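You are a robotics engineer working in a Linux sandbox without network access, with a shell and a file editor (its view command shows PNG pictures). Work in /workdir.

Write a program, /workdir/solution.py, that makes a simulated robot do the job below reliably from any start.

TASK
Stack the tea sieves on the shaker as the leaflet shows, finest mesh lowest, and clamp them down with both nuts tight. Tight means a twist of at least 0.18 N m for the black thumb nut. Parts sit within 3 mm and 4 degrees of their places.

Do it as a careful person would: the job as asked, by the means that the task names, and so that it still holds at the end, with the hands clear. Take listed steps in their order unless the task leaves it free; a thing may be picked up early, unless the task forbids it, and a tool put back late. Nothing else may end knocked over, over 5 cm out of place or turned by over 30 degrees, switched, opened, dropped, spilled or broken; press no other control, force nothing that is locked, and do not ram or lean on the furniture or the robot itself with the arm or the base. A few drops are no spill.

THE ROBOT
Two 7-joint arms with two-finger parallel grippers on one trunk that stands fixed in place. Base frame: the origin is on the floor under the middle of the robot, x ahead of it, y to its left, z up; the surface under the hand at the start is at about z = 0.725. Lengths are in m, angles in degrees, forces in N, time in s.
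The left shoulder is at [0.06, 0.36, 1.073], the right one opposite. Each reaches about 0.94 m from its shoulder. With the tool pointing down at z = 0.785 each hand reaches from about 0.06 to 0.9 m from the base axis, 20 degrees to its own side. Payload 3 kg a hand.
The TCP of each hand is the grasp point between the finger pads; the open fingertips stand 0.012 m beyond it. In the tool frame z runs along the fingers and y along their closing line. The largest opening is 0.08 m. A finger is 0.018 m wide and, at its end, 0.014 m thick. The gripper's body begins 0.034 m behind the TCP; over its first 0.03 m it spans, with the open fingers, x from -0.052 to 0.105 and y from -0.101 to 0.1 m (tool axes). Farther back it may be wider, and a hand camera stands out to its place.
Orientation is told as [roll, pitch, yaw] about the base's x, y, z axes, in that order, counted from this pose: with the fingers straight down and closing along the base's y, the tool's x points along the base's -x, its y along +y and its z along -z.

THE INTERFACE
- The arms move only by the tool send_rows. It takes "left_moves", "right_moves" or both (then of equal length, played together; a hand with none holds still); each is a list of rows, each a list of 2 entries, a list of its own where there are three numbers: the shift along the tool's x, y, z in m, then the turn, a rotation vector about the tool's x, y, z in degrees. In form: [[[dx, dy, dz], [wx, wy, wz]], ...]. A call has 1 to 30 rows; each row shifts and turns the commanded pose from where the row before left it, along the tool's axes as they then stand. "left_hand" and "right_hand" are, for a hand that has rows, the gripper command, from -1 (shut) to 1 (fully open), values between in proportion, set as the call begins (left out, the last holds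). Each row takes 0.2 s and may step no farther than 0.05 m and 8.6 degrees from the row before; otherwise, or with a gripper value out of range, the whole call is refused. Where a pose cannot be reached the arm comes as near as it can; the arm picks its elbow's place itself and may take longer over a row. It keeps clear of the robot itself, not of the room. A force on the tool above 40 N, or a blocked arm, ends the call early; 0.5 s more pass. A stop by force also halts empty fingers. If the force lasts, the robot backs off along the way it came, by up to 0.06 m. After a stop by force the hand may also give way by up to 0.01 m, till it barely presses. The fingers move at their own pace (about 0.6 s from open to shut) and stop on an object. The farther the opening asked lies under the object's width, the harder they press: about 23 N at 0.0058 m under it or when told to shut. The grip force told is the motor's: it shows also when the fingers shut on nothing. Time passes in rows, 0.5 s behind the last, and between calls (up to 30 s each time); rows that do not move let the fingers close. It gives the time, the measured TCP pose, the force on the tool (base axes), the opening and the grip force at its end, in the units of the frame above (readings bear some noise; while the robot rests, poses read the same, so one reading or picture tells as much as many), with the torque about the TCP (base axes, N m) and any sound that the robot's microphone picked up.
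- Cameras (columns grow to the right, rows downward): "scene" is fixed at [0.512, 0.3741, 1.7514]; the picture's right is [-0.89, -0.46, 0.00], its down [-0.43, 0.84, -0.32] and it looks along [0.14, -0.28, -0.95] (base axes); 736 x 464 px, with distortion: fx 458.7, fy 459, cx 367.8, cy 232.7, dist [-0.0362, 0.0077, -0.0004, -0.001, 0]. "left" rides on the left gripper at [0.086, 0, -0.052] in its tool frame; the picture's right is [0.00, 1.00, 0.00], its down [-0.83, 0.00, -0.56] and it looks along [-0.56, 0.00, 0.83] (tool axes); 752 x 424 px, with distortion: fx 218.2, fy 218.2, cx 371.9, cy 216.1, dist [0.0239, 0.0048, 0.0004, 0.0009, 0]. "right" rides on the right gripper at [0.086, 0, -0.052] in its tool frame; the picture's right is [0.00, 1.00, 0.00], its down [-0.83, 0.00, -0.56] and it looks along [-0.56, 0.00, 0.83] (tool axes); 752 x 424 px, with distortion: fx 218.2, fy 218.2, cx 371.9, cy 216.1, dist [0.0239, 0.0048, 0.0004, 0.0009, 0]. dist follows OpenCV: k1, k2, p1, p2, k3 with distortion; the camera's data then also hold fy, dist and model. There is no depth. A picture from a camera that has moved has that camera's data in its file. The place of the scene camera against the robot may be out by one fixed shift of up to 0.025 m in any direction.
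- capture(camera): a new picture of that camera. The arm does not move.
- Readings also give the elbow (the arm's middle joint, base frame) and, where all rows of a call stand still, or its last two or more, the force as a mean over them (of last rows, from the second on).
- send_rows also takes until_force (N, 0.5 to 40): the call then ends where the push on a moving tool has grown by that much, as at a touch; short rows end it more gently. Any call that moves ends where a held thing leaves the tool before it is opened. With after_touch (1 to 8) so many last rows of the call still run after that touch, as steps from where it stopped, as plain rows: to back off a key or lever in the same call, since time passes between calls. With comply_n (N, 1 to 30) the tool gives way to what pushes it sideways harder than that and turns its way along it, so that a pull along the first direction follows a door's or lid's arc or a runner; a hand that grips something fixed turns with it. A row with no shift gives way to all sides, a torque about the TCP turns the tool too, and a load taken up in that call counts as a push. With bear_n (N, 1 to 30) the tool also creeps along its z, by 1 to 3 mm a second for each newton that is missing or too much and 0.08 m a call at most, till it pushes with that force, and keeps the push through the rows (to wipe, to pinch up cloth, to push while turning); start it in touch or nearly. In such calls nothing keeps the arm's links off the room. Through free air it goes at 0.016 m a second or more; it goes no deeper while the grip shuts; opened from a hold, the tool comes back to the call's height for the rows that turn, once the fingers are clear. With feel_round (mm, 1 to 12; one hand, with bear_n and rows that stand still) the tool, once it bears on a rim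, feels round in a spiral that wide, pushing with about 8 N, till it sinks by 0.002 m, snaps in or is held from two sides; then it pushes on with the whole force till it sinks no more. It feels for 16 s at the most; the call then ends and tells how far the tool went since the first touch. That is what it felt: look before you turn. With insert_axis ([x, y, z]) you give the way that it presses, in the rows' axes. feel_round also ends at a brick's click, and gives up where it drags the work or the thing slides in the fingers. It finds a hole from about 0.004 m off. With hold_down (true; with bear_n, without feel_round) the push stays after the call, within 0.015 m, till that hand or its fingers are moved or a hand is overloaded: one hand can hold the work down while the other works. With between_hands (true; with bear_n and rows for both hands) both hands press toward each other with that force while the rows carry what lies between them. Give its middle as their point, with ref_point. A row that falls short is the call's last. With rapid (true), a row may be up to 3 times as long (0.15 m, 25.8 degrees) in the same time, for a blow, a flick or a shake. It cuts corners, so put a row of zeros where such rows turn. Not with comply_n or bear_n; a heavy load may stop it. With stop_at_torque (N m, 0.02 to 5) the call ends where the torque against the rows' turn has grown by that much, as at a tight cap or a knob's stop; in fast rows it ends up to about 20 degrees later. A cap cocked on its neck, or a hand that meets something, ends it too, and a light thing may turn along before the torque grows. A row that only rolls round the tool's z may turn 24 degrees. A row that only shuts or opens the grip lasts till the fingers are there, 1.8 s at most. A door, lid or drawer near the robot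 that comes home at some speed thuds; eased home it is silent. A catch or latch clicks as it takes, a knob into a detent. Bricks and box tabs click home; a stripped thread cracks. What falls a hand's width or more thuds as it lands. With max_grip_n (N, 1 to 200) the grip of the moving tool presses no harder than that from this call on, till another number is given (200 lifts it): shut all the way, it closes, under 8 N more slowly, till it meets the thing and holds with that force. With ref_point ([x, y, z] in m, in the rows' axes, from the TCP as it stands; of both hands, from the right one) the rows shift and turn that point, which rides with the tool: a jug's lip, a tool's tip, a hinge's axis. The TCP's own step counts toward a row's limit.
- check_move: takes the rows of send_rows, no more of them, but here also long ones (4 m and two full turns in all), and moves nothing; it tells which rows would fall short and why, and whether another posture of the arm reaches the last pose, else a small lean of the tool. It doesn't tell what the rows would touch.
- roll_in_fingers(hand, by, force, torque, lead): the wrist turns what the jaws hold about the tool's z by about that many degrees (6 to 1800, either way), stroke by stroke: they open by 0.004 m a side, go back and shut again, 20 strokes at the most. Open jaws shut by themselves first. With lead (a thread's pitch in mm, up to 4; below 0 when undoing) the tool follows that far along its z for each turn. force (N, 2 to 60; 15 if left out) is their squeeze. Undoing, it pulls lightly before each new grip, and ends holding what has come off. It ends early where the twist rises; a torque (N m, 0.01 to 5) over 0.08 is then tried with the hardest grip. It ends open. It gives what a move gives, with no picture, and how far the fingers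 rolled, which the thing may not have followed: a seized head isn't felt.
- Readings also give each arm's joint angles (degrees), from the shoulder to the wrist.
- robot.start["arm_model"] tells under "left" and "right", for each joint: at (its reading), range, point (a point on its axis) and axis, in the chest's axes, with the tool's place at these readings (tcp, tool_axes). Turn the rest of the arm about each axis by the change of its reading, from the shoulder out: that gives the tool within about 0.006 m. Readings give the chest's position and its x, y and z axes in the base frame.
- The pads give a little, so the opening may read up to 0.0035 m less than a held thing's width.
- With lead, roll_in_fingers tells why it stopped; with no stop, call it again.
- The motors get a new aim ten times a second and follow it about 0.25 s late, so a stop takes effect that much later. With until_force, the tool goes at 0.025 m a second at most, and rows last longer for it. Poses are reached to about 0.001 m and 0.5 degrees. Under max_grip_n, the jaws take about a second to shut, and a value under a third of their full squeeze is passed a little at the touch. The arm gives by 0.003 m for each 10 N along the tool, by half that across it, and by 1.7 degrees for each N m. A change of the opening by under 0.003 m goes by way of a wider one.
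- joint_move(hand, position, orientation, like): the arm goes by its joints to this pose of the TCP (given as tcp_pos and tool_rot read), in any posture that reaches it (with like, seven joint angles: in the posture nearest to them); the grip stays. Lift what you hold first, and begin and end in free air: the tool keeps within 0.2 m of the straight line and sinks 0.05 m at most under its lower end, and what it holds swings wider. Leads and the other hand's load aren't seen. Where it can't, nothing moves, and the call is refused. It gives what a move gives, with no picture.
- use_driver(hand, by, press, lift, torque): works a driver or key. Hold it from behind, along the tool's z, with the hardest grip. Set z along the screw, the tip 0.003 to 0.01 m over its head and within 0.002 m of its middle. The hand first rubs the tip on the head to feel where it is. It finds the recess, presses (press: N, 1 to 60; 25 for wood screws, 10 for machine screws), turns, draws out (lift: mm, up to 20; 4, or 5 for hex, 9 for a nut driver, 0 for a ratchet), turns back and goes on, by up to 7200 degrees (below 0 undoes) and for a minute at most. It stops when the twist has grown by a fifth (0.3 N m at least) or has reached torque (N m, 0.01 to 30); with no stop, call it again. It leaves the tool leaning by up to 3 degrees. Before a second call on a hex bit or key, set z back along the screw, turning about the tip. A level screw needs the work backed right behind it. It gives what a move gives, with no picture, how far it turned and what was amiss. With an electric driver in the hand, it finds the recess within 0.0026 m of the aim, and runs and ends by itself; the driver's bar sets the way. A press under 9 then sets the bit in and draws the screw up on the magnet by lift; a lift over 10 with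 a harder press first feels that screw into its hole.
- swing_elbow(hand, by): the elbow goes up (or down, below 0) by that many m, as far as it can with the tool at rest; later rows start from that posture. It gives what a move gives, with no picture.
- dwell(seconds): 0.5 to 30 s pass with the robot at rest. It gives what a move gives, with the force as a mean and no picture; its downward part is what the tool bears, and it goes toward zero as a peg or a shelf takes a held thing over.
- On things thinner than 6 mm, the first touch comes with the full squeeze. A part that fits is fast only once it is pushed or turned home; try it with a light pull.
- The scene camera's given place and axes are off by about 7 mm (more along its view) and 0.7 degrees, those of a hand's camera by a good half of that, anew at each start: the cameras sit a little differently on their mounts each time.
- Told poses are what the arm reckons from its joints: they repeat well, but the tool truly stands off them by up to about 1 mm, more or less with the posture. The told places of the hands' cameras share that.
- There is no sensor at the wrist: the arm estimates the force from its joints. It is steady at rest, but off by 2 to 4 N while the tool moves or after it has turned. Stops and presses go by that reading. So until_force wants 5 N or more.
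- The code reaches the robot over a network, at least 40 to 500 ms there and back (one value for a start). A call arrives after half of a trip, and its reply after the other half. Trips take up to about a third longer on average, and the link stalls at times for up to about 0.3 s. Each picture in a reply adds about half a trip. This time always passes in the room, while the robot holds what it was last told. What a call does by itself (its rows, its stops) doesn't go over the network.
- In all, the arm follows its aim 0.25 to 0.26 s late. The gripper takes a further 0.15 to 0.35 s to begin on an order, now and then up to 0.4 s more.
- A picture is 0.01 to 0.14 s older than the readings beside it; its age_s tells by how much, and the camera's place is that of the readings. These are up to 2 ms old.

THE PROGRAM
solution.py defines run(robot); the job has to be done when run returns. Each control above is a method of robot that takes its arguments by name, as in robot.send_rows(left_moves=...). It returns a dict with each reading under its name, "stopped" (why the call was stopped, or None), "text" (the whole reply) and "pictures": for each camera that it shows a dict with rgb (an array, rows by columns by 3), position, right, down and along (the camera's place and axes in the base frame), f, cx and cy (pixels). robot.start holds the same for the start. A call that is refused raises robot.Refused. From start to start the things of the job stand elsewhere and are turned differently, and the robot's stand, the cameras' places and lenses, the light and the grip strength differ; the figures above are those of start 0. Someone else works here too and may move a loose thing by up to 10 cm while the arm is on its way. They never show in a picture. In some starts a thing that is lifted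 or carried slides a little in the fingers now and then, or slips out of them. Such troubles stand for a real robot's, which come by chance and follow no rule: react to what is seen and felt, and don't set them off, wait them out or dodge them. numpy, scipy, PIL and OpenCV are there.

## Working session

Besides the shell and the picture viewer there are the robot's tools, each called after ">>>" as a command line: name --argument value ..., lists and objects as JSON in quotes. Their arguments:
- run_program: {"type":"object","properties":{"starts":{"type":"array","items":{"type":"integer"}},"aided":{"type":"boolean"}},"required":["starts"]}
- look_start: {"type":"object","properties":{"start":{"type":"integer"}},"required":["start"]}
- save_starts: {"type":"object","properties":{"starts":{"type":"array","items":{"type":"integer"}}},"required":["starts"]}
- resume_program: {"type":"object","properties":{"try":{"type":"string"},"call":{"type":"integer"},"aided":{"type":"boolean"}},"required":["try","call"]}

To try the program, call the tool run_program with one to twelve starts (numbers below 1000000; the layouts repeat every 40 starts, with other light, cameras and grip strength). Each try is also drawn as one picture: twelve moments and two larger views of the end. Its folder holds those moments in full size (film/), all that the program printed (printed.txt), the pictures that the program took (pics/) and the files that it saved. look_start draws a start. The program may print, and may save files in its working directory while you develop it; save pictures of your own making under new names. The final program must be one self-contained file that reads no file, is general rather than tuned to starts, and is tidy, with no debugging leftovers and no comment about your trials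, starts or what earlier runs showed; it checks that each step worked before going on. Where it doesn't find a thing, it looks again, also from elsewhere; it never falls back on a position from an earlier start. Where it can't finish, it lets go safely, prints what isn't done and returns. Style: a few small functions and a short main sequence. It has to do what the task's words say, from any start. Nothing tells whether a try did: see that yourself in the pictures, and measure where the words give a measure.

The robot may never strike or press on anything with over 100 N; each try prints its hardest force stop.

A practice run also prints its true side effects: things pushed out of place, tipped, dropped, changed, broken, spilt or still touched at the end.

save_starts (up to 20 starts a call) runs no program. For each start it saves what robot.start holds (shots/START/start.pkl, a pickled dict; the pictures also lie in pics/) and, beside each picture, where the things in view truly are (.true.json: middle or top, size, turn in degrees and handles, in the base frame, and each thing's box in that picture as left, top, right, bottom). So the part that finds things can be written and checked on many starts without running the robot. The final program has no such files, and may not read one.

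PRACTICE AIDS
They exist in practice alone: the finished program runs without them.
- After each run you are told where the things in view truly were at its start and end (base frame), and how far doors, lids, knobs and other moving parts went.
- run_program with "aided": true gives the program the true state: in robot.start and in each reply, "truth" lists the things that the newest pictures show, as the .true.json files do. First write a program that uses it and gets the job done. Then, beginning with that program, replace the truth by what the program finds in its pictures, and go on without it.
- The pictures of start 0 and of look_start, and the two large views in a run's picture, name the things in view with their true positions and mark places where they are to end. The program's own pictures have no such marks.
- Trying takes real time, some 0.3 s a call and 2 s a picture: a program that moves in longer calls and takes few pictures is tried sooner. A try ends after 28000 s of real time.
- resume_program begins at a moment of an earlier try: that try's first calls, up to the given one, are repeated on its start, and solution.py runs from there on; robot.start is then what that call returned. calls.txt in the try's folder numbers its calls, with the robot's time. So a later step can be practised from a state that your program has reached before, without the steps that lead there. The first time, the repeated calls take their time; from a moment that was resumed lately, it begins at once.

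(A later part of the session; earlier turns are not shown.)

```bash
cd /workdir; cat src/g_act.py
```

```text
# ---------------------------------------------------------------- getting about and looking

def travel(cell, arm, goal, without=None, opening=None):
    """Takes the arm and its load to the goal on a clear way; empty fingers get the opening asked."""
    opening = arm.opening if opening is None else opening
    balls = finger_balls(min(opening, arm.opening))
    if arm.load:
        balls = np.vstack([balls, load_balls(arm.load.kind, arm.in_hand)])
    stops = route(cell, arm, cell.solids(without), arm.pose, goal, balls, arm.roll)
    for stop in stops or ():
        arm.raise_elbow()
        narrower = opening if opening < arm.opening - 0.003 else None
        if arm.play(arm.line(arm.pose, stop, roll=arm.roll), narrower) or not (arm.is_at(stop) or not arm.slide(stop)):
            break
    if not arm.is_at(goal):
        cell.balked.append(goal)
        raise Trouble(arm.reply["stopped"] or "the hand did not get there")
    if opening > arm.opening + 0.003:
        arm.grip(opening)


def park(cell, arm):
    if not arm.is_at(parked(arm)):
        travel(cell, arm, parked(arm))


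def reach(cell, arm, goal, without=None, opening=None):
    park(cell, cell.other(arm))
    travel(cell, arm, goal, without, opening)


def views_of(cell, arm, target, stands):
    """Pictures of the target from those stands (distance, turn of the hand) that the arm can get to."""
    views = []
    for far, yaw in stands:
        tool = viewpoint(cell, arm, target, far, yaw * arm.sign)
        if tool is not None:
            with suppress(Trouble):
                reach(cell, arm, tool)
                views.append(View(arm))
    return views


def overview(arm, ahead, aside):
    """A picture from high above the table."""
    arm.slide(moved(arm.pose, UP * max(1.13 - arm.pose[2, 3], 0)), 0.035)
    arm.slide(pose((ahead, aside * arm.sign, 1.13)) @ DOWN, 0.035)
    return View(arm)


def survey(cell):
    """Finds the shaker, sets both cameras right by it, and finds the leaflet and the parts."""
    views = []
    for ahead, aside in ((0.48, 0.18), (0.62, 0.18), (0.34, 0.25), (0.55, 0.4)):
        views += [overview(arm, ahead, aside) for arm in cell.arms]
        cell.shaker = find_shaker(views[-2:])
        if cell.shaker is not None:
            break
    else:
        raise Trouble("the shaker is not in sight")
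    for arm in cell.arms:
        cell.room, cell.leaflet = room_round(cell.shaker), find_leaflet(cell, views)
        views += views_of(cell, arm, cell.shaker[:3, 3], ((0.34, 45), (0.24, -45), (0.34, -135), (0.24, 135)))
        if calibrate(cell, arm, [view for view in views if view.arm is arm]) < 0.45:
            raise Trouble(f"the {arm.side} camera does not make out the shaker")
    find_parts(cell, views)
    left, right = cell.parts[-2:]
    if not (left.lost or right.lost) and left.pose[1, 3] < right.pose[1, 3]:
        left.pose, right.pose = right.pose, left.pose


def nearer_arm(cell, point):
    return cell.arms[int(point[1] < 0)]


def search(cell, part):
    """Looks for a lost part: first round its last place, then over the whole table."""
    places = [] if part.pose is None else [part.pose[:2, 3]]
    places += [cell.shaker[:2, 3] + offset for offset in ((-0.15, 0.25), (-0.15, -0.25), (0.05, 0.3), (0.05, -0.25), (-0.15, 0), (0.1, 0))]
    tops = [at[2, 3] + half[-1] for other in cell.parts if other.seated and other.kind is not NUT
            for at, half in solids_of(other.kind, cell.shaker @ other.seat)]
    for place in places:
        views = views_of(cell, nearer_arm(cell, place), np.r_[place, BOARD_Z], ((0.34, 30), (0.34, -60), (0.34, -150)))
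        if views:
            find_parts(cell, views, [BASE_Z] + tops[-3:])
        if not part.lost:
            return
    raise Trouble(f"the {part.name} is not in sight")


def look_at(cell, part, views):
    """Brings the part's pose up to date from near pictures."""
    seen = spot(cell, part, part.pose, views)
    if seen is None:
        part.lost, part.seated = True, False
        raise Trouble("it is not where it was")
    part.pose = seen


def look_closely(cell, part):
    views = views_of(cell, nearer_arm(cell, part.pose[:3, 3]), part.pose[:3, 3], [(0.15, -45)])
    if views:
        look_at(cell, part, views)


# ---------------------------------------------------------------- carrying

def differs(a, b, shift, turn):
    return np.linalg.norm(a[:3, 3] - b[:3, 3]) > shift or np.linalg.norm(turn_of(inverse(a) @ b)) > turn


def aligned(kind, goal, at):
    """The goal, turned about its axis as far as the part's shape allows to match the part's pose."""
    offset = inverse(goal) @ at
    yaw = np.degrees(np.arctan2(offset[1, 0] - offset[0, 1], offset[0, 0] + offset[1, 1]))
    return goal @ spun(yaw if kind.is_round else 180 * round(yaw / 180))


def go_down(cell, plan, tool, slack):
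    """Goes down to the tool pose, to within the slack, and shuts the fingers."""
    plan.arm.slide(tool, 0.005, until_force=10)
    if np.linalg.norm((plan.arm.pose - tool)[:3, 3]) > slack:
        cell.balked.append(plan.pick)
        raise Trouble("the fingers met something on the way down")
    plan.arm.grip(0)


def release(arm, opening):
    if arm.load:
        arm.load.pose, arm.load = arm.pose @ arm.in_hand, None
    arm.grip(opening)
    arm.slide(backed_off(arm.pose, APPROACH))


def pick(cell, part, plan):
    """Goes to the part, looks whether it is still there, grips it and lifts it."""
    arm, kind, expected = plan.arm, part.kind, part.pose
    reach(cell, arm, backed_off(plan.pick, APPROACH), opening=kind.opening)
    look_at(cell, part, [View(arm)])
    if differs(aligned(kind, part.pose, expected), expected, 0.008, 8):
        raise Trouble("it lies otherwise than was thought")
    tool = aligned(kind, part.pose, expected) @ inverse(expected) @ plan.pick
    arm.slide(backed_off(tool, 0.025))
    go_down(cell, plan, tool, 0.003 if kind is BAR else 0.005)
    if not kind.width[0] < arm.opening < kind.width[1]:
        cell.balked.append(plan.pick)
        raise Trouble("the fingers did not close on it")
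    arm.load, arm.in_hand = part, inverse(arm.pose) @ part.pose
    arm.slide(backed_off(arm.pose, APPROACH), 0.012)
    check_load(cell, arm)


def check_load(cell, arm):
    """Makes sure that the part is in the hand, and measures how it sits there; returns the picture."""
    part, view = arm.load, View(arm)
    seen = spot(cell, part, view.tool @ arm.in_hand, [view])
    if seen is None:
        raise Trouble("it is not in the hand as it should be")
    part.pose, arm.in_hand = seen, inverse(view.tool) @ seen
    return view


def tool_for(arm, goal, near):
    """The tool's pose that brings the load to the goal, turned about as the pose near is."""
    return aligned(arm.load.kind, goal, near @ arm.in_hand) @ inverse(arm.in_hand)


def lower(arm, place, lead_in):
    """Lowers the load until it bears, feeling for the way in if it stops short; returns whether it is down."""
    def is_down():
        return arm.pose[2, 3] - place[2, 3] < 0.003

    arm.settle(moved(place, UP * (lead_in + 0.004)))
    arm.slide(moved(place, -0.004 * UP), 0.004, until_force=6)
    if not is_down():
        arm.press()
    if not is_down():
        arm.press(feel_round=4)
    return is_down()


def put(cell, arm, goal, place):
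    """Carries the load to the goal, lines it up by sight, sets it down and looks where it came to rest."""
    part, kind, on_shaker = arm.load, arm.load.kind, inverse(cell.shaker) @ goal
    for _ in range(3):
        reach(cell, arm, moved(tool_for(arm, cell.shaker @ on_shaker, place), UP * (kind.lead_in + HOVER)), part)
        track_shaker(cell, part, check_load(cell, arm))
        if lower(arm, tool_for(arm, cell.shaker @ on_shaker, place), kind.lead_in):
            break
        arm.slide(moved(arm.pose, UP * HOVER))
    else:
        raise Trouble("it does not go down into its place")
    release(arm, kind.opening)
    view = View(arm)
    look_at(cell, part, [view])
    track_shaker(cell, part, view)


def set_aside(cell, arm):
    """Lays the load on a free spot, or failing that on what is under it."""
    part = arm.load
    for goal in free_spots(cell, part)[:60]:
        tools = goal @ spun(np.arange(0, 360, 10 if part.kind.is_round else 180)) @ inverse(arm.in_hand)
        costs = pose_costs(cell, arm, cell.solids(part), tools, part.kind.opening, APPROACH)
        if costs.min() < 3:
            with suppress(Trouble):
                reach(cell, arm, moved(tools[costs.argmin()], UP * APPROACH), part)
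            break
    if arm.load:
        arm.slide(moved(arm.pose, UP * (TABLE_Z - 0.005 - (arm.pose @ arm.in_hand)[2, 3])), 0.005, until_force=6)
        release(arm, part.kind.opening)


def let_go(cell, arm):
    """Frees the hand and draws it back."""
    with suppress(Trouble):
        if arm.load:
            set_aside(cell, arm)
        elif not arm.is_at(parked(arm)):
            if arm.read("gripper_force") > 5:
                arm.grip(arm.opening + 0.012)
            arm.slide(backed_off(arm.pose, 0.025))


def carry(cell, part, plan):
    pick(cell, part, plan)
    put(cell, plan.arm, plan.goal, plan.place)


def shove(cell, part, plan):
    """Shoves the part along the board, and looks where it ended."""
    arm = plan.arm
    reach(cell, arm, backed_off(plan.pick, APPROACH), opening=plan.opening)
    part.lost = True
    go_down(cell, plan, plan.pick, 0.005)
    if arm.slide(moved(arm.pose, (plan.place - plan.pick)[:3, 3]), 0.005, until_force=15):
        cell.balked.append(plan.pick)
        raise Trouble("it does not slide")
    release(arm, plan.opening)
    part.pose, part.lost = plan.goal, False
    look_closely(cell, part)


def make_handy(cell, part):
    """Carries or shoves the part to a handier spot; returns whether there was a way."""
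    ways = [(plan, act) for plan, act in ((relay_plan(cell, part), carry), (shove_plan(cell, part), shove)) if plan]
    if ways:
        plan, act = min(ways, key=lambda way: way[0].cost)
        act(cell, part, plan)
    return bool(ways)


def lay_ready(cell, part):
    """Moves a part to a flat, free spot if it lies askew or will be out of reach beside the full stack."""
    look_closely(cell, part)
    for _ in range(2):
        if tilt_of(part.pose) < 6 and plans_to_seat(cell, part, part.pose) or not make_handy(cell, part):
            return


def is_seated(cell, part):
    shift, turn = (0.005, 10) if part.kind is NUT else (0.0035, 3)
    return part.seated or not differs(aligned(part.kind, cell.shaker @ part.seat, part.pose), part.pose, shift, turn)


def seat(cell, part):
    """Brings a part to its seat, by way of a free spot if one hand cannot do it at one go."""
    for _ in range(4):
        if is_seated(cell, part):
            part.seated = True
            return
        plan = first_routed(cell, part, plans_to_seat(cell, part, part.pose))
        if plan:
            carry(cell, part, plan)
        elif not make_handy(cell, part):
            raise Trouble("no hand can take it to its place")
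    raise Trouble("it does not sit right")


def lean_of(cell, arm):
    """How far the lid sits aside from the shaker's axis, seen from over the bar; nothing where the picture does not tell."""
    (lid, bar), view = cell.parts[5:7], View(arm)
    tracked = track_shaker(cell, bar, view)
    support, at = fit_part(cell, lid, cell.shaker @ lid.seat, [view], 0.002, 0.3)
    return (at - cell.shaker @ lid.seat)[:3, 3] * (1, 1, 0) * (tracked and support > 0.45)


def straighten(cell, lid):
    """Draws a leaning stack upright by the lid's knob; a little too far at first, to take up the play of the lower sieves."""
    for plan in plans_for(cell, cell.solids(lid), LID, cell.shaker @ lid.seat, cell.shaker @ lid.seat)[:1]:
        arm, hold = plan.arm, inverse(cell.shaker) @ plan.pick
        reach(cell, arm, backed_off(plan.pick, 0.05), opening=LID.opening)
        lean = lean_of(cell, arm)
        tool = moved(cell.shaker @ hold, lean)
        for _ in range(3):
            if np.linalg.norm(lean) < 0.0013:
                return
            go_down(cell, plan, tool, 0.005)
            tool, upright = moved(tool, -lean), moved(arm.pose, -lean)
            arm.slide(moved(upright, -0.4 * lean))
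            arm.settle(upright)
            release(arm, LID.opening)
            arm.slide(backed_off(tool, 0.05))
            lean = lean_of(cell, arm)


# ---------------------------------------------------------------- the nuts

CROSSWISE, NEAR_BAR, LEAST_TIGHT, MOST_TURN = 80, 1900, 2400, 4600


def arc(axis, hold, first, last, step, sunk, fall=PITCH / 360):
    """Tool poses for turning clockwise about the axis from one angle to another, going down with the thread."""
    angles = np.linspace(first, last, int(abs(last - first) / step) + 2)
    return moved(axis @ spun(-angles) @ hold, np.outer(np.minimum(sunk + (angles - first) * fall, THREAD_RUN), -UP))


def slips(arm, poses):
    """Turns on in short steps. Once the nut withstands the full grip, its corners pass under the pads and work the jaws."""
    openings = [arm.opening]
    for start, goal in zip(poses, poses[1:]):
        if arm.play(np.array([goal]), start=start):
            raise Trouble(arm.reply["stopped"])
        openings.append(arm.opening)
    changes = np.diff(openings)
    return min(changes[changes > 0].sum(), -changes[changes < 0].sum()) > 0.0006


def axis_of(cell, nut, arm, hold):
    """The nut's seat, centred by looks from two sides; they also show whether it has gone down its thread."""
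    axis, views = cell.shaker @ nut.seat, []
    for angle in (0, CROSSWISE):
        reach(cell, arm, backed_off(axis @ spun(-angle) @ hold, APPROACH), opening=NUT.opening)
        views.append(View(arm))
    nut.pose = cell.shaker @ nut.place
    look_at(cell, nut, views)
    *off, up = (nut.pose - cell.shaker @ nut.place)[:3, 3] + 0.011 * (nut.pose[:3, 2] - UP)
    if np.hypot(*off) > 0.005 or tilt_of(nut.pose) > 10:
        nut.seated, nut.turned = False, 0
        raise Trouble("it is not on its rod")
    if abs(up) > 0.003:
        nut.turned = max((axis - nut.pose)[2, 3], 0) * 360 / PITCH
    return moved(axis, np.r_[off, 0] / 2)


def felt(arm, axis, tool):
    """The axis, moved as far as the shut fingers have drawn the tool aside; off its middle, strokes would rock the stack."""
    closing = tool[:3, 1]
    return moved(axis, closing * (closing @ (arm.pose - tool)[:3, 3]))


def take_nut(arm, axis, way, **options):
    """Goes this way with open fingers and shuts them on the nut; returns its axis as they find it."""
    if arm.play(way, **options):
        raise Trouble("the fingers met something beside the nut")
    arm.settle(way[-1])
    arm.grip(0)
    if not NUT.width[0] < arm.opening < NUT.width[1]:
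        raise Trouble("the fingers did not close on it")
    return felt(arm, axis, way[-1])


def turn_nut(cell, nut, until_tight):
    """Turns a nut down, stroke by stroke: to just above the bar, or until it is tight."""
    seat(cell, nut)
    arm, hold, sweep = stroke_plan(cell, nut)
    sweep = CROSSWISE if nut.tight else sweep
    axis, step, angle, nut.tight = axis_of(cell, nut, arm, hold), 16 if tilt_of(hold) > 179.5 else 8, CROSSWISE, False
    axis = take_nut(arm, axis, arm.line(arm.pose, arc(axis, hold, angle, angle, step, nut.sunk)[0], 0.005), until_force=10)
    while not nut.tight if until_tight else nut.turned < NEAR_BAR:
        if nut.turned > MOST_TURN:
            raise Trouble("it does not get tight")
        arm.grip(NUT.opening)
        axis = take_nut(arm, axis, arc(axis, hold, angle, 0, 22 if step > 8 else step, nut.sunk, 0))
        feeling = until_tight and nut.turned + sweep > LEAST_TIGHT
        angle = sweep - 70 * feeling if until_tight else min(sweep, NEAR_BAR - nut.turned)
        stroke = arc(axis, hold, 0, angle, step, nut.sunk)
        if arm.play(stroke[1:], start=stroke[0]):
            raise Trouble(arm.reply["stopped"])
        axis = felt(arm, axis, stroke[-1])
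        nut.turned += angle
        if feeling:
            nut.tight = slips(arm, arc(axis, hold, angle, sweep, 8, nut.sunk))
            nut.turned, angle = nut.turned + 70, sweep
    release(arm, NUT.opening)


def run_down(cell, nut):
    turn_nut(cell, nut, until_tight=False)


def tighten(cell, nut):
    turn_nut(cell, nut, until_tight=True)


# ---------------------------------------------------------------- the job

def persist(cell, step, part):
    """Does a step; after a trouble the hands are freed, what is lost is looked for, and the step is tried again."""
    for _ in range(8):
        for other in cell.parts:
            if other.lost:
                search(cell, other)
        try:
            return step(cell, part)
        except Trouble as trouble:
            print(f"{part.name}: {trouble}")
            for arm in cell.arms:
                let_go(cell, arm)
    raise Trouble(f"gave up on the {part.name}")


def run(robot):
    cell = Cell(robot, [Arm(robot, "left"), Arm(robot, "right")])
    *sieves, lid, bar, left_nut, right_nut = cell.parts
    try:
        survey(cell)
        for part in (right_nut, left_nut, bar):
            with suppress(Trouble):
                persist(cell, lay_ready, part)
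        for part in (*sieves, lid, bar):
            persist(cell, seat, part)
        for nut in (left_nut, right_nut):
            persist(cell, run_down, nut)
        with suppress(Trouble):
            persist(cell, straighten, lid)
        for nut in (right_nut, left_nut) * 2:
            persist(cell, tighten, nut)
        print("Done: the sieves are stacked and both nuts are tight.")
    except Trouble as trouble:
        undone = [part.name for part in cell.parts if not part.seated or part.kind is NUT and not part.tight]
        print(f"Not done ({trouble}):", ", ".join(undone))
    for arm in cell.arms if cell.room else ():
        with suppress(Trouble):
            park(cell, arm)
```

```bash
cd /workdir; for s in 122 127 145 146; do echo "#### $s"; grep -v "elbow\|TXT" runs/033_start$s/log.txt | sed 's/ cpu.*//' | awk '/INJECT/{f=1} f' | cut -c1-210 | head -70; done
```

```text
#### 122
[194 t321 r473] INJECT lid rel [-0.132 -0.133  0.081]
[196 t324 r475] !! injected drop | right off [-0.2  0.3  0.4] rot [0.1 0.  0. ] F [-1.1  1.4  1.2] op 0.0000 room 0.151 None [ 44.2  21.  -12.1 114.4  12.2  36.2 -23.8]
[207 t340 r491] find_parts 
      lid [ 0.603 -0.043  0.732] err [0.1 0.4 0.1] tilt 0.3/0
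      clamp bar [0.577 0.105 0.731] err [ 1.2 -1.  -1.1] tilt 0.8/0
      left nut [0.628 0.251 0.732] err [ 1.  -1.4  0.3] tilt 2.8/0
      right nut [0.787 0.173 0.733] err [ 0.7 -1.4  0.6] tilt 2.0/0
[212 t353 r500] spot lid v42 ['pick'] 0.71 err [ 1.4 -1.1 -0.1] tilt 0.3/0 moved [ 1.4 -1.4 -0.2]
[218 t361 r511] spot lid v43 ['pick', 'check_load'] 0.51 err [ 1.5 -1.   0. ] tilt 0.5/0 moved [0.2 0.2 0.1]
[218 t361 r511] pick lid l c0.3 t0/0 goal [0.75  0.04  0.918] opening 0.0391
[219 t363 r513] INJECT lid rel [-0.166 -0.013  0.152]
[221 t366 r516] !! injected drop | left off [0. 0. 0.] rot [-0. -0.  0.] F [-1.3  0.9 -0.1] op 0.0000 room 0.174 None [  6.9  18.2  26.7 111.  -11.   53.3  -0.9]
[232 t382 r531] find_parts 
      lid [0.579 0.041 0.738] err [ 1.3 -0.8 -0.6] tilt 9.0/9
      clamp bar [0.577 0.105 0.731] err [ 1.2 -1.  -1.1] tilt 0.8/0
      left nut [0.628 0.251 0.732] err [ 1.  -1.4  0.3] tilt 2.8/0
      right nut [0.787 0.173 0.733] err [ 0.7 -1.4  0.6] tilt 2.0/0
[238 t392 r539] spot lid v47 ['pick'] 0.71 err [ 1.3 -1.5 -0.6] tilt 9.0/9 moved [-0.1 -0.6  0. ]
[244 t400 r550] spot lid v48 ['pick', 'check_load'] 0.61 err [ 1.4 -1.1 -0.3] tilt 9.0/9 moved [0.1 0.  0.4]
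[244 t400 r550] pick lid l c0.4 t9/0 goal [0.75  0.04  0.918] opening 0.0394
[248 t406 r557] spot lid v49 ['put', 'check_load'] 0.48 err [ 0.8 -2.4 -0.6] tilt 0.9/1 moved [ 0.3 -1.1 -0.2]
[248 t406 r557] track_shaker 0.59 [0.7518 0.039 ] 0.11
[250 t409 r562] lower True off [-0.1068 -0.3004 -0.3672] F [-1.  -0.9  3.8]
[254 t413 r568] spot lid v50 ['put'] 0.65 err [ 0.4 -1.6  0.1] tilt 0.1/0 moved [-0.4  0.7  0.1]
[254 t413 r568] track_shaker 0.61 [0.7515 0.0392] 0.17
[254 t413 r568] == seat clamp bar
[259 t420 r574] spot clamp bar v51 ['pick'] 0.70 err [ 1.2 -1.3 -0.1] tilt 0.3/0 moved [-0.  -0.3  1. ]
[265 t427 r584] spot clamp bar v52 ['pick', 'check_load'] 0.62 err [ 1.7 -1.4 -0.9] tilt 0.5/0 moved [ 0.1  0.1 -0.3]
[265 t427 r584] pick clamp bar l c1.9 t1/0 goal [0.751 0.039 0.947] opening 0.0275
[266 t430 r586] INJECT clamp bar rel [-0.171  0.009  0.144]
[268 t433 r589] !! injected drop | left off [0.  0.1 0.1] rot [-0.  -0.1  0. ] F [0.4 1.  0.4] op 0.0000 room 0.163 None [ 16.6  14.7  16.1 108.6  -4.4  57.5 -55.7]
[279 t450 r608] find_parts 
      clamp bar [0.902 0.074 0.732] err [322.4  50.7  -0.1] tilt 1.7/0
      left nut [0.628 0.251 0.732] err [ 1.  -1.4  0.3] tilt 2.8/0
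      right nut [0.787 0.173 0.733] err [ 0.7 -1.4  0.6] tilt 2.0/0
[279 t450 r609] relay_plan clamp bar None
[279 t450 r609] shove_plan clamp bar None
[279 t450 r609] !! no hand can take it to its place | left off [-0.   0.   0.4] rot [0.2 0.1 0.1] F [-1.   2.7 -0.2] op 0.0121 room 0.123 None [  12.    25.8   18.2   97.9   -9.3   58.  -116.3]
[280 t457 r613] relay_plan clamp bar None
[280 t457 r613] shove_plan clamp bar None
[280 t457 r613] !! no hand can take it to its place | left off [ 0.1 -0.6 -0.3] rot [-0.1 -0.1  0. ] F [-0.3  2.1 -1.4] op 0.0121 room 0.117 None [  11.8   24.2   18.7   96.4   -8.7   60.9 -116.7]
[281 t459 r616] relay_plan clamp bar None
[281 t459 r616] shove_plan clamp bar None
[281 t459 r616] !! no hand can take it to its place | left off [-0.3 -0.1  0.7] rot [0.1 0.1 0. ] F [ 0.3  2.7 -0.8] op 0.0121 room 0.110 None [  11.6   22.9   19.    94.6   -8.2   64.  -117. ]
[282 t461 r618] relay_plan clamp bar None
[282 t461 r618] shove_plan clamp bar None
[282 t461 r618] !! no hand can take it to its place | left off [ 0.6  0.1 -0.2] rot [ 0. -0.  0.] F [-0.6  2.4 -1.6] op 0.0121 room 0.103 None [  11.5   21.9   19.3   92.3   -7.7   67.3 -117.3]
[283 t463 r621] relay_plan clamp bar None
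[283 t463 r621] shove_plan clamp bar None
[283 t463 r621] !! no hand can take it to its place | left off [-0.7 -0.   0.5] rot [-0.1 -0.1  0. ] F [-0.7  2.9 -1.1] op 0.0121 room 0.094 None [  11.5   21.    19.5   89.9   -7.4   70.5 -117.6]
[284 t465 r623] relay_plan clamp bar None
[284 t465 r623] shove_plan clamp bar None
[284 t465 r623] !! no hand can take it to its place | left off [ 0.2  0.2 -0.6] rot [-0. -0.  0.] F [-1.1  2.4 -1. ] op 0.0121 room 0.085 None [  11.5   20.4   19.7   87.    -7.1   73.9 -117.8]
[285 t468 r626] relay_plan clamp bar None
[285 t468 r626] shove_plan clamp bar None
[285 t468 r626] !! no hand can take it to its place | left off [ 0.2  0.2 -0.2] rot [-0. -0.  0.] F [-0.4  1.9  0. ] op 0.0121 room 0.075 None [  11.7   20.2   19.9   83.8   -7.    77.3 -117.9]
[286 t470 r627] !! gave up on the clamp bar | left off [-0.  -0.5  0.3] rot [-0. -0.  0.] F [-0.9  2.9 -0.7] op 0.0121 room 0.065 None [  11.9   20.3   20.    79.9   -7.    81.1 -118. ]
#### 127
[179 t327 r467] INJECT lid rel [-0.153 -0.065  0.114]
[181 t330 r470] !! injected drop | right off [-0.2 -0.3 -0.2] rot [ 0.1  0.1 -0. ] F [ 0.1 -0.8  0.5] op 0.0000 room 0.194 None [ 21.8   8.4  11.1 122.9  -2.5  49.1 -15.7]
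[192 t349 r487] find_parts 
      lid [ 0.541 -0.097  0.74 ] err [-1.3 -0.1  0.1] tilt 9.5/10
      clamp bar [0.542 0.002 0.732] err [ 1.2 -0.7 -0.2] tilt 0.4/0
      left nut [ 0.541 -0.12   0.733] err [-2.2 -0.9  0.3] tilt 0.7/10
      right nut [ 0.598 -0.136  0.734] err [-1.2 -0.5  1.4] tilt 2.2/1
[197 t361 r495] spot lid v38 ['pick'] 0.69 err [-0.5 -0.6 -0.2] tilt 9.5/10 moved [ 0.8 -0.5 -0.3]
[203 t370 r506] spot lid v39 ['pick', 'check_load'] 0.52 err [ 0.1 -0.6 -0.1] tilt 8.3/9 moved [ 0.5 -1.4  0.3]
[203 t370 r506] pick lid r c0.3 t9/0 goal [ 0.7   -0.06   0.918] opening 0.0392
[205 t375 r510] INJECT lid rel [-0.136  0.     0.183]
[207 t378 r512] !! injected drop | right off [ 0.3  0.  -0.2] rot [-0.  -0.1  0. ] F [ 2.   0.7 -1.6] op 0.0000 room 0.104 None [ 33.3  28.3  -8.1  93.    3.7  60.5 -15.6]
[219 t397 r529] find_parts 
      lid [ 0.596 -0.06   0.753] err [-0.6  0.   0.7] tilt 25.9/25
      clamp bar [0.542 0.002 0.732] err [ 1.2 -0.7 -0.2] tilt 0.4/0
      left nut [ 0.541 -0.12   0.733] err [-1.2  0.1  1.3] tilt 0.7/0
      right nut [ 0.598 -0.136  0.734] err [-2.2 -0.5  1.4] tilt 2.2/0
[224 t409 r537] spot lid v43 ['pick'] 0.79 err [0.3 0.  0.6] tilt 25.1/25 moved [ 0.7  0.1 -0.2]
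[230 t418 r548] spot lid v44 ['pick', 'check_load'] 0.60 err [ 0.4 -0.   0.7] tilt 25.7/25 moved [0.3 0.  0.1]
[230 t418 r548] pick lid r c0.7 t26/0 goal [ 0.7   -0.06   0.918] opening 0.0392
[236 t428 r558] spot lid v45 ['put', 'check_load'] 0.60 err [-0.2 -1.3  0.4] tilt 0.7/0 moved [-0.3 -0.8 -0.1]
[236 t428 r559] track_shaker 0.67 [ 0.6997 -0.0602] 0.22
[238 t433 r565] lower True off [0.2364 0.9611 0.5271] F [-0.1 -1.4  1. ]
[242 t437 r572] spot lid v46 ['put'] 0.71 err [-0.5 -0.7  0.4] tilt 0.2/0 moved [-0.6 -0.5 -0.6]
[242 t437 r572] track_shaker 0.66 [ 0.6995 -0.0597] 0.08
[242 t437 r572] == seat clamp bar
[247 t446 r581] spot clamp bar v47 ['pick'] 0.65 err [-0.3  0.8 -0.7] tilt 0.5/0 moved [-1.4  1.5 -0.5]
[253 t454 r590] spot clamp bar v48 ['pick', 'check_load'] 0.68 err [-0.1  0.4 -0.6] tilt 0.1/0 moved [ 0.8 -0.   0.4]
[253 t454 r590] pick clamp bar r c1.4 t0/0 goal [ 0.699 -0.06   0.947] opening 0.0278
[254 t457 r593] INJECT clamp bar rel [-0.166  0.036  0.164]
[256 t460 r598] !! injected drop | right off [ 0.   0.  -0.1] rot [ 0.  0. -0.] F [ 0.7  0.9 -2.6] op 0.0000 room 0.207 None [ 11.    5.5  22.  121.   -2.2  53.8 -55.4]
[267 t480 r617] find_parts 
      clamp bar [ 0.512 -0.034  0.732] err [-0.8 -0.4 -0. ] tilt 0.7/0
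      left nut [ 0.541 -0.12   0.733] err [1.8 6.1 1.3] tilt 0.7/0
      right nut [ 0.598 -0.136  0.734] err [-2.2 -0.5  1.4] tilt 2.2/0
[272 t493 r627] spot clamp bar v52 ['pick'] 0.68 err [-0.8  0.6 -1.1] tilt 0.4/0 moved [ 0.  1. -1.]
[278 t502 r639] spot clamp bar v53 ['pick', 'check_load'] 0.71 err [-0.   0.4 -0.4] tilt 0.1/0 moved [-0.9  0.2  1.4]
[278 t502 r639] pick clamp bar r c0.9 t1/0 goal [ 0.699 -0.06   0.947] opening 0.0278
[280 t507 r644] INJECT clamp bar rel [-0.137  0.02   0.232]
[282 t511 r647] !! injected drop | right off [ 0.   0.  -0.2] rot [ 0. -0.  0.] F [-0.6  0.5 -1.4] op 0.0000 room 0.112 None [ 20.   23.6   5.6  95.1  -2.5  61.1 -64.2]
[293 t530 r669] find_parts 
      clamp bar [ 0.813 -0.09   0.928] err [205.5 -31.4 188.1] tilt 1.6/146
      left nut [ 0.541 -0.12   0.733] err [1.8 6.1 1.3] tilt 0.7/0
      right nut [ 0.598 -0.136  0.734] err [ 1.8 -0.5 -1.6] tilt 2.2/34
[297 t540 r675] spot clamp bar v57 ['pick'] 0.17 None moved None
[297 t540 r675] !! it is not where it was | right off [ 0.  -0.1  0.1] rot [-0.1 -0.1  0.2] F [-0.5  0.1 -1. ] op 0.0381 room 0.004 None [ 13.7  53.7   4.8  50.6   4.4  73.5 -74.9]
[307 t559 r696] find_parts 
      clamp bar [ 0.617 -0.059  0.76 ] err [ 8.7 -1.9 19.5] tilt 9.6/146
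      left nut [ 0.541 -0.12   0.733] err [1.8 6.1 1.3] tilt 0.7/0
      right nut [ 0.598 -0.136  0.734] err [ 1.8 -0.5 -1.6] tilt 2.2/34
[307 t559 r699] relay_plan clamp bar None
[307 t559 r699] shove_plan clamp bar None
[307 t559 r699] !! no hand can take it to its place | right off [-0.1  0.1 -0.1] rot [-0.2 -0.2 -0.2] F [ 1.6  1.9 -0.5] op 0.0381 room 0.039 None [  21.4   43.3    3.4   69.9  -22.4   56.6 -115.4]
[308 t567 r705] relay_plan clamp bar None
[308 t567 r705] shove_plan clamp bar None
[308 t567 r705] !! no hand can take it to its place | right off [ 0.1 -0.2 -0.3] rot [-0.  0.  0.] F [ 0.7 -0.3 -0.4] op 0.0381 room 0.035 None [  21.3   42.2    3.7   68.2  -22.    59.3 -116.3]
[309 t570 r708] relay_plan clamp bar None
[309 t570 r709] shove_plan clamp bar None
[309 t570 r709] !! no hand can take it to its place | right off [ 0.1 -0.  -0.4] rot [ 0.1  0.1 -0. ] F [0.2 0.7 0.5] op 0.0381 room 0.031 None [  21.3   41.4    4.    66.   -21.6   62.3 -117.4]
[310 t574 r712] relay_plan clamp bar None
[310 t574 r713] shove_plan clamp bar None
[310 t574 r713] !! no hand can take it to its place | right off [ 0.7 -0.7 -0.9] rot [-0.1 -0.1  0. ] F [ 1.2  0.7 -0.7] op 0.0381 room 0.025 None [  21.2   41.1    4.3   63.   -21.2   65.4 -118.4]
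[311 t576 r716] relay_plan clamp bar None
[311 t576 r716] shove_plan clamp bar None
[311 t576 r716] !! no hand can take it to its place | right off [-0.4  0.6  0.4] rot [ 0.1  0.1 -0. ] F [ 1.9  1.4 -0.5] op 0.0381 room 0.018 None [  21.4   40.9    4.5   59.7  -20.9   68.7 -119.5]
[312 t579 r718] !! gave up on the clamp bar | right off [-0.1  0.1 -0.8] rot [-0.  0. -0.] F [ 1.6  0.5 -0.9] op 0.0381 room 0.011 None [  21.6   41.4    4.7   55.4  -20.6   72.4 -120.6]
#### 145
[226 t379 r508] INJECT lid rel [-0.149 -0.09   0.091]
[228 t382 r510] !! injected drop | left off [ 0.4 -0.4  0. ] rot [ 0.2  0.  -0. ] F [ 0.8  1.9 -0.3] op 0.0000 room 0.179 None [ 27.9   3.6  22.2 133.3  -1.   44.3  -1.5]
[243 t408 r532] find_parts 
      lid [ 0.388 -0.053  0.736] err [ 0.6  1.2 -1.6] tilt 5.8/6
      clamp bar [0.366 0.002 0.73 ] err [-1.   0.9 -1.7] tilt 1.8/0
      left nut [0.548 0.448 0.725] err [-2.   0.5  0.7] tilt 1.4/0
      right nut [0.417 0.032 0.733] err [-1.2  0.8  0.7] tilt 1.6/0
[248 t416 r541] spot lid v47 ['pick'] 0.71 err [-0.   1.5 -0.7] tilt 6.2/6 moved [-0.7  0.4  0.9]
[254 t424 r552] spot lid v48 ['pick', 'check_load'] 0.56 err [-0.7  1.4 -0.5] tilt 6.8/6 moved [0.4 0.6 0.7]
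[254 t424 r552] pick lid r c0.2 t6/0 goal [ 0.551 -0.008  0.918] opening 0.0391
[255 t427 r554] INJECT lid rel [-0.169 -0.007  0.154]
[257 t430 r557] !! injected drop | right off [-0.2 -0.1 -0.2] rot [-0.  -0.4 -0.1] F [ 2.2 -0.7  0.1] op 0.0000 room 0.170 None [ 27.9  -4.7  20.  139.1   1.1  45.7 -93.1]
[268 t449 r574] find_parts 
      lid [0.378 0.003 0.743] err [ 0.6  1.2 -1.8] tilt 5.7/5
      clamp bar [0.366 0.002 0.73 ] err [-1.   0.9 -1.7] tilt 1.8/0
      left nut [0.548 0.448 0.725] err [-2.   0.5  0.7] tilt 1.4/0
      right nut [0.417 0.032 0.733] err [-0.2  0.8  0.7] tilt 1.6/2
[274 t464 r584] spot lid v52 ['pick'] 0.72 err [-0.7 -0.5 -1.1] tilt 5.6/5 moved [-1.4 -1.7  0.7]
[280 t472 r593] spot lid v53 ['pick', 'check_load'] 0.64 err [-0.6 -0.2 -0.2] tilt 6.0/6 moved [-1.7 -0.9  0.1]
[280 t472 r593] pick lid l c0.2 t6/0 goal [ 0.551 -0.008  0.918] opening 0.0394
[284 t478 r600] spot lid v54 ['put', 'check_load'] 0.58 err [-1.1 -0.9 -0.8] tilt 0.4/0 moved [-0.3  0.2  0.3]
[284 t478 r600] track_shaker 0.62 [ 0.5493 -0.0095] 0.15
[287 t482 r607] lower True off [-0.2914 -0.3816 -0.0647] F [-0.8 -0.1  0. ]
[291 t486 r612] spot lid v55 ['put'] 0.69 err [-0.9 -0.2 -0.1] tilt 0.1/0 moved [-0.1  0.7 -0.4]
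[291 t486 r613] track_shaker 0.64 [ 0.5493 -0.0091] 0.17
[291 t486 r613] == seat clamp bar
[296 t494 r619] spot clamp bar v56 ['pick'] 0.73 err [-1.3  0.2 -0.6] tilt 0.8/0 moved [-0.3 -0.6  1.1]
[302 t502 r628] spot clamp bar v57 ['pick', 'check_load'] 0.67 err [-0.9  0.4 -0.2] tilt 0.4/0 moved [-0.7 -0.6 -0. ]
[302 t502 r628] pick clamp bar l c1.8 t2/0 goal [ 0.549 -0.009  0.947] opening 0.0275
[303 t505 r630] INJECT clamp bar rel [-0.171 -0.024  0.232]
[305 t508 r633] !! injected drop | left off [-0.3 -0.1 -0.1] rot [-0.  -0.1  0. ] F [-1.   0.5  0. ] op 0.0000 room 0.204 None [ 10.5   4.6  30.  122.6  -3.5  52.8 -47.7]
[318 t531 r654] find_parts 
      clamp bar [ 0.457 -0.022  0.731] err [ 0.4  2.4 -0.9] tilt 3.1/0
      left nut [0.548 0.448 0.725] err [-2.   0.5  0.7] tilt 1.4/0
      right nut [0.417 0.032 0.733] err [-0.2  0.8  0.7] tilt 1.6/0
[318 t531 r656] relay_plan clamp bar None
[318 t531 r656] shove_plan clamp bar None
[318 t531 r656] !! no hand can take it to its place | right off [ 0.2 -0.  -0.1] rot [ 0.  -0.4  0. ] F [ 2.8 -1.5 -0.2] op 0.0119 room 0.169 None [-18.5   9.3  57.7 125.8 -23.7  47.7 -95.6]
[319 t538 r662] relay_plan clamp bar None
[319 t538 r662] shove_plan clamp bar None
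[319 t538 r662] !! no hand can take it to its place | right off [-0.2  1.1 -0.5] rot [ 0. -0. -0.] F [ 1.9 -0.9 -0.1] op 0.0119 room 0.168 None [-19.8   5.7  59.  124.7 -18.9  49.9 -99.2]
[320 t540 r665] relay_plan clamp bar None
[320 t540 r666] shove_plan clamp bar None
[320 t540 r666] !! no hand can take it to its place | right off [-0.1 -0.9 -0.1] rot [ 0. -0. -0.] F [ 3.4 -1.3 -0.5] op 0.0119 room 0.167 None [ -20.6    2.    59.4  123.3  -14.2   52.6 -102.9]
[321 t543 r669] relay_plan clamp bar None
[321 t543 r669] shove_plan clamp bar None
[321 t543 r669] !! no hand can take it to its place | right off [-0.3  0.3  0.9] rot [ 0. -0. -0.] F [ 2.8 -1.7 -1.5] op 0.0119 room 0.166 None [ -20.7   -1.2   59.   121.5  -10.3   55.5 -106. ]
[322 t546 r672] relay_plan clamp bar None
[322 t546 r672] shove_plan clamp bar None
[322 t546 r672] !! no hand can take it to its place | right off [ 0.5 -0.1 -0.5] rot [ 0. -0. -0.] F [ 2.1 -0.2 -0.9] op 0.0119 room 0.164 None [ -20.3   -3.6   58.2  119.3   -7.5   58.7 -108.5]
[323 t548 r675] relay_plan clamp bar None
[323 t548 r675] shove_plan clamp bar None
[323 t548 r675] !! no hand can take it to its place | right off [-0.1  0.6  0. ] rot [ 0. -0. -0.] F [ 2.6 -1.4  0.6] op 0.0119 room 0.163 None [ -19.9   -5.5   57.2  116.8   -5.5   62.1 -110.3]
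[324 t551 r679] relay_plan clamp bar None
[324 t551 r679] shove_plan clamp bar None
[324 t551 r679] !! no hand can take it to its place | right off [-0.1 -0.   0.8] rot [ 0. -0. -0.] F [ 2.8  0.5 -1.1] op 0.0119 room 0.162 None [ -19.4   -6.8   56.2  114.    -4.1   65.6 -111.7]
[325 t554 r681] !! gave up on the clamp bar | right off [ 0.  -0.1 -0.8] rot [ 0. -0. -0.] F [ 2.6 -1.2  0.4] op 0.0119 room 0.161 None [ -19.1   -7.5   55.4  111.    -3.4   69.  -112.6]
#### 146
[246 t379 r561] INJECT lid rel [-0.156 -0.044  0.136]
[248 t383 r565] !! injected drop | left off [0. 0. 0.] rot [-0. -0. -0.] F [-2.4  0.2 -1.4] op 0.0000 room 0.149 None [ 26.5  -8.   -4.7 142.9  -0.7  45.6 -27.8]
[259 t399 r580] find_parts 
      lid [0.483 0.211 0.736] err [ 1.   0.2 -1.4] tilt 6.3/6
      clamp bar [0.496 0.311 0.731] err [ 1.2 -0.4 -1. ] tilt 0.2/0
      left nut [0.417 0.219 0.725] err [0.8 0.7 0.5] tilt 2.0/0
      right nut [0.555 0.351 0.733] err [-0.   1.2  0.5] tilt 2.0/0
[264 t409 r587] spot lid v54 ['pick'] 0.73 err [ 1.5  0.5 -1. ] tilt 6.6/6 moved [0.5 0.3 0.4]
[270 t416 r596] spot lid v55 ['pick', 'check_load'] 0.64 err [ 1.  -0.4 -0.8] tilt 6.6/6 moved [ 0.1 -0.2 -0.4]
[270 t416 r596] pick lid l c0.1 t6/0 goal [0.651 0.19  0.918] opening 0.0391
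[271 t419 r599] INJECT lid rel [-0.169  0.001  0.184]
[273 t422 r602] !! injected drop | left off [ 0.4 -0.2 -0.6] rot [ 0.  -0.1 -0. ] F [ 0.7 -0.1 -0.3] op 0.0000 room 0.194 None [ 37.9   7.7 -20.3 124.3   4.   49.1 -24.9]
[284 t438 r620] find_parts 
      lid [0.523 0.209 0.737] err [ 1.   0.3 -1.2] tilt 6.6/7
      clamp bar [0.496 0.311 0.731] err [ 1.2 -0.4 -1. ] tilt 0.2/0
      left nut [0.417 0.219 0.725] err [0.8 0.7 0.5] tilt 2.0/0
      right nut [0.555 0.351 0.733] err [-0.   1.2  0.5] tilt 2.0/0
[289 t449 r629] spot lid v59 ['pick'] 0.68 err [ 1.9 -0.2 -1. ] tilt 6.5/7 moved [ 1.  -0.3  0.2]
[295 t456 r640] spot lid v60 ['pick', 'check_load'] 0.51 err [ 2.  -1.2 -0.9] tilt 6.5/7 moved [ 0.7 -0.8 -0.4]
[295 t456 r640] pick lid l c0.4 t3/10 goal [0.651 0.19  0.918] opening 0.0387
[299 t462 r647] spot lid v61 ['put', 'check_load'] 0.56 err [ 1.5 -0.5 -0.4] tilt 0.9/1 moved [-0.2  0.8  0.2]
[299 t462 r647] track_shaker 0.64 [0.6515 0.1903] 0.07
[302 t467 r653] lower True off [ 0.48   -0.1509 -0.6233] F [-0.4 -0.2  1.7]
[306 t470 r660] spot lid v62 ['put'] 0.68 err [ 1.5 -0.8 -0.3] tilt 0.1/0 moved [-0.5  0.1 -0.1]
[306 t470 r660] track_shaker 0.65 [0.6513 0.1905] 0.01
[306 t470 r660] == seat clamp bar
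[310 t477 r665] spot clamp bar v63 ['pick'] 0.76 err [ 1.4 -0.3 -0.7] tilt 0.3/0 moved [0.3 0.1 0.4]
[316 t484 r675] spot clamp bar v64 ['pick', 'check_load'] 0.67 err [ 0.7 -0.3 -0.6] tilt 0.4/0 moved [ 0.5 -0.1 -0.2]
[316 t484 r675] pick clamp bar l c1.4 t0/0 goal [0.651 0.19  0.947] opening 0.0276
[318 t488 r679] INJECT clamp bar rel [-0.067 -0.01   0.231]
[320 t491 r681] !! injected drop | left off [-0.1  0.   0. ] rot [ 0. -0.  0.] F [-0.2 -1.6 -0.2] op 0.0000 room 0.167 None [ 35.7  14.7 -23.5 109.5   7.   57.7 -80.8]
[333 t511 r703] find_parts 
      clamp bar [0.742 0.206 0.761] err [ 137.9   23.3 -168.2] tilt 3.6/0
      left nut [0.417 0.219 0.725] err [0.8 0.7 0.5] tilt 2.0/0
      right nut [0.555 0.351 0.733] err [-0.   1.2  0.5] tilt 2.0/0
[333 t511 r705] relay_plan clamp bar None
[333 t511 r705] shove_plan clamp bar None
[333 t511 r705] !! no hand can take it to its place | left off [-0.  -0.1  0.2] rot [ 0.2 -0.1  0.3] F [-0.1 -1.2 -1.3] op 0.0121 room 0.101 None [  30.3   27.2  -21.8   96.5   11.3   58.3 -145. ]
[334 t517 r709] relay_plan clamp bar None
[334 t517 r709] shove_plan clamp bar None
[334 t517 r709] !! no hand can take it to its place | left off [-0.2  0.9  0. ] rot [-0.2  0.3 -0. ] F [-0.6 -0.4 -0.3] op 0.0121 room 0.102 None [  30.    25.7  -21.8   94.8   10.5   61.7 -144.6]
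[335 t520 r712] relay_plan clamp bar None
[335 t520 r712] shove_plan clamp bar None
[335 t520 r712] !! no hand can take it to its place | left off [ 0.2 -0.5  0.1] rot [-0.  0.  0.] F [-0.6 -0.5 -1.7] op 0.0121 room 0.101 None [  29.8   24.4  -21.8   92.9    9.7   64.7 -144.1]
[336 t522 r714] relay_plan clamp bar None
[336 t522 r714] shove_plan clamp bar None
[336 t522 r714] !! no hand can take it to its place | left off [-0.2 -0.1  0.2] rot [-0.  0.  0.] F [-2.5 -1.  -0.7] op 0.0121 room 0.097 None [  29.6   23.2  -21.7   90.8    9.    67.8 -143.6]
[337 t524 r717] relay_plan clamp bar None
[337 t524 r717] shove_plan clamp bar None
[337 t524 r717] !! no hand can take it to its place | left off [-0.1 -0.2 -0.5] rot [-0.  0.  0.] F [-0.5 -1.1 -1.2] op 0.0121 room 0.089 None [  29.3   22.4  -21.5   88.3    8.5   71.1 -143.2]
[338 t526 r719] relay_plan clamp bar None
[338 t526 r719] shove_plan clamp bar None
[338 t526 r719] !! no hand can take it to its place | left off [-0.   0.   0.2] rot [-0.   0.  -0.1] F [-1.2 -1.3 -1.5] op 0.0121 room 0.080 None [  28.9   21.9  -21.3   85.3    8.    74.5 -142.9]
[339 t529 r722] relay_plan clamp bar None
[339 t529 r722] shove_plan clamp bar None
[339 t529 r722] !! no hand can take it to its place | left off [-0.2  0.3 -0.3] rot [-0.  -0.   0.1] F [-1.2 -1.  -0.6] op 0.0121 room 0.070 None [  28.5   21.5  -21.1   82.1    7.7   77.9 -142.7]
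[340 t531 r724] !! gave up on the clamp bar | left off [-0.2  0.2  0.6] rot [-0.   0.  -0.1] F [-2.6 -0.5 -1.4] op 0.0121 room 0.060 None [  27.9   21.6  -20.9   78.3    7.6   81.7 -142.5]
```

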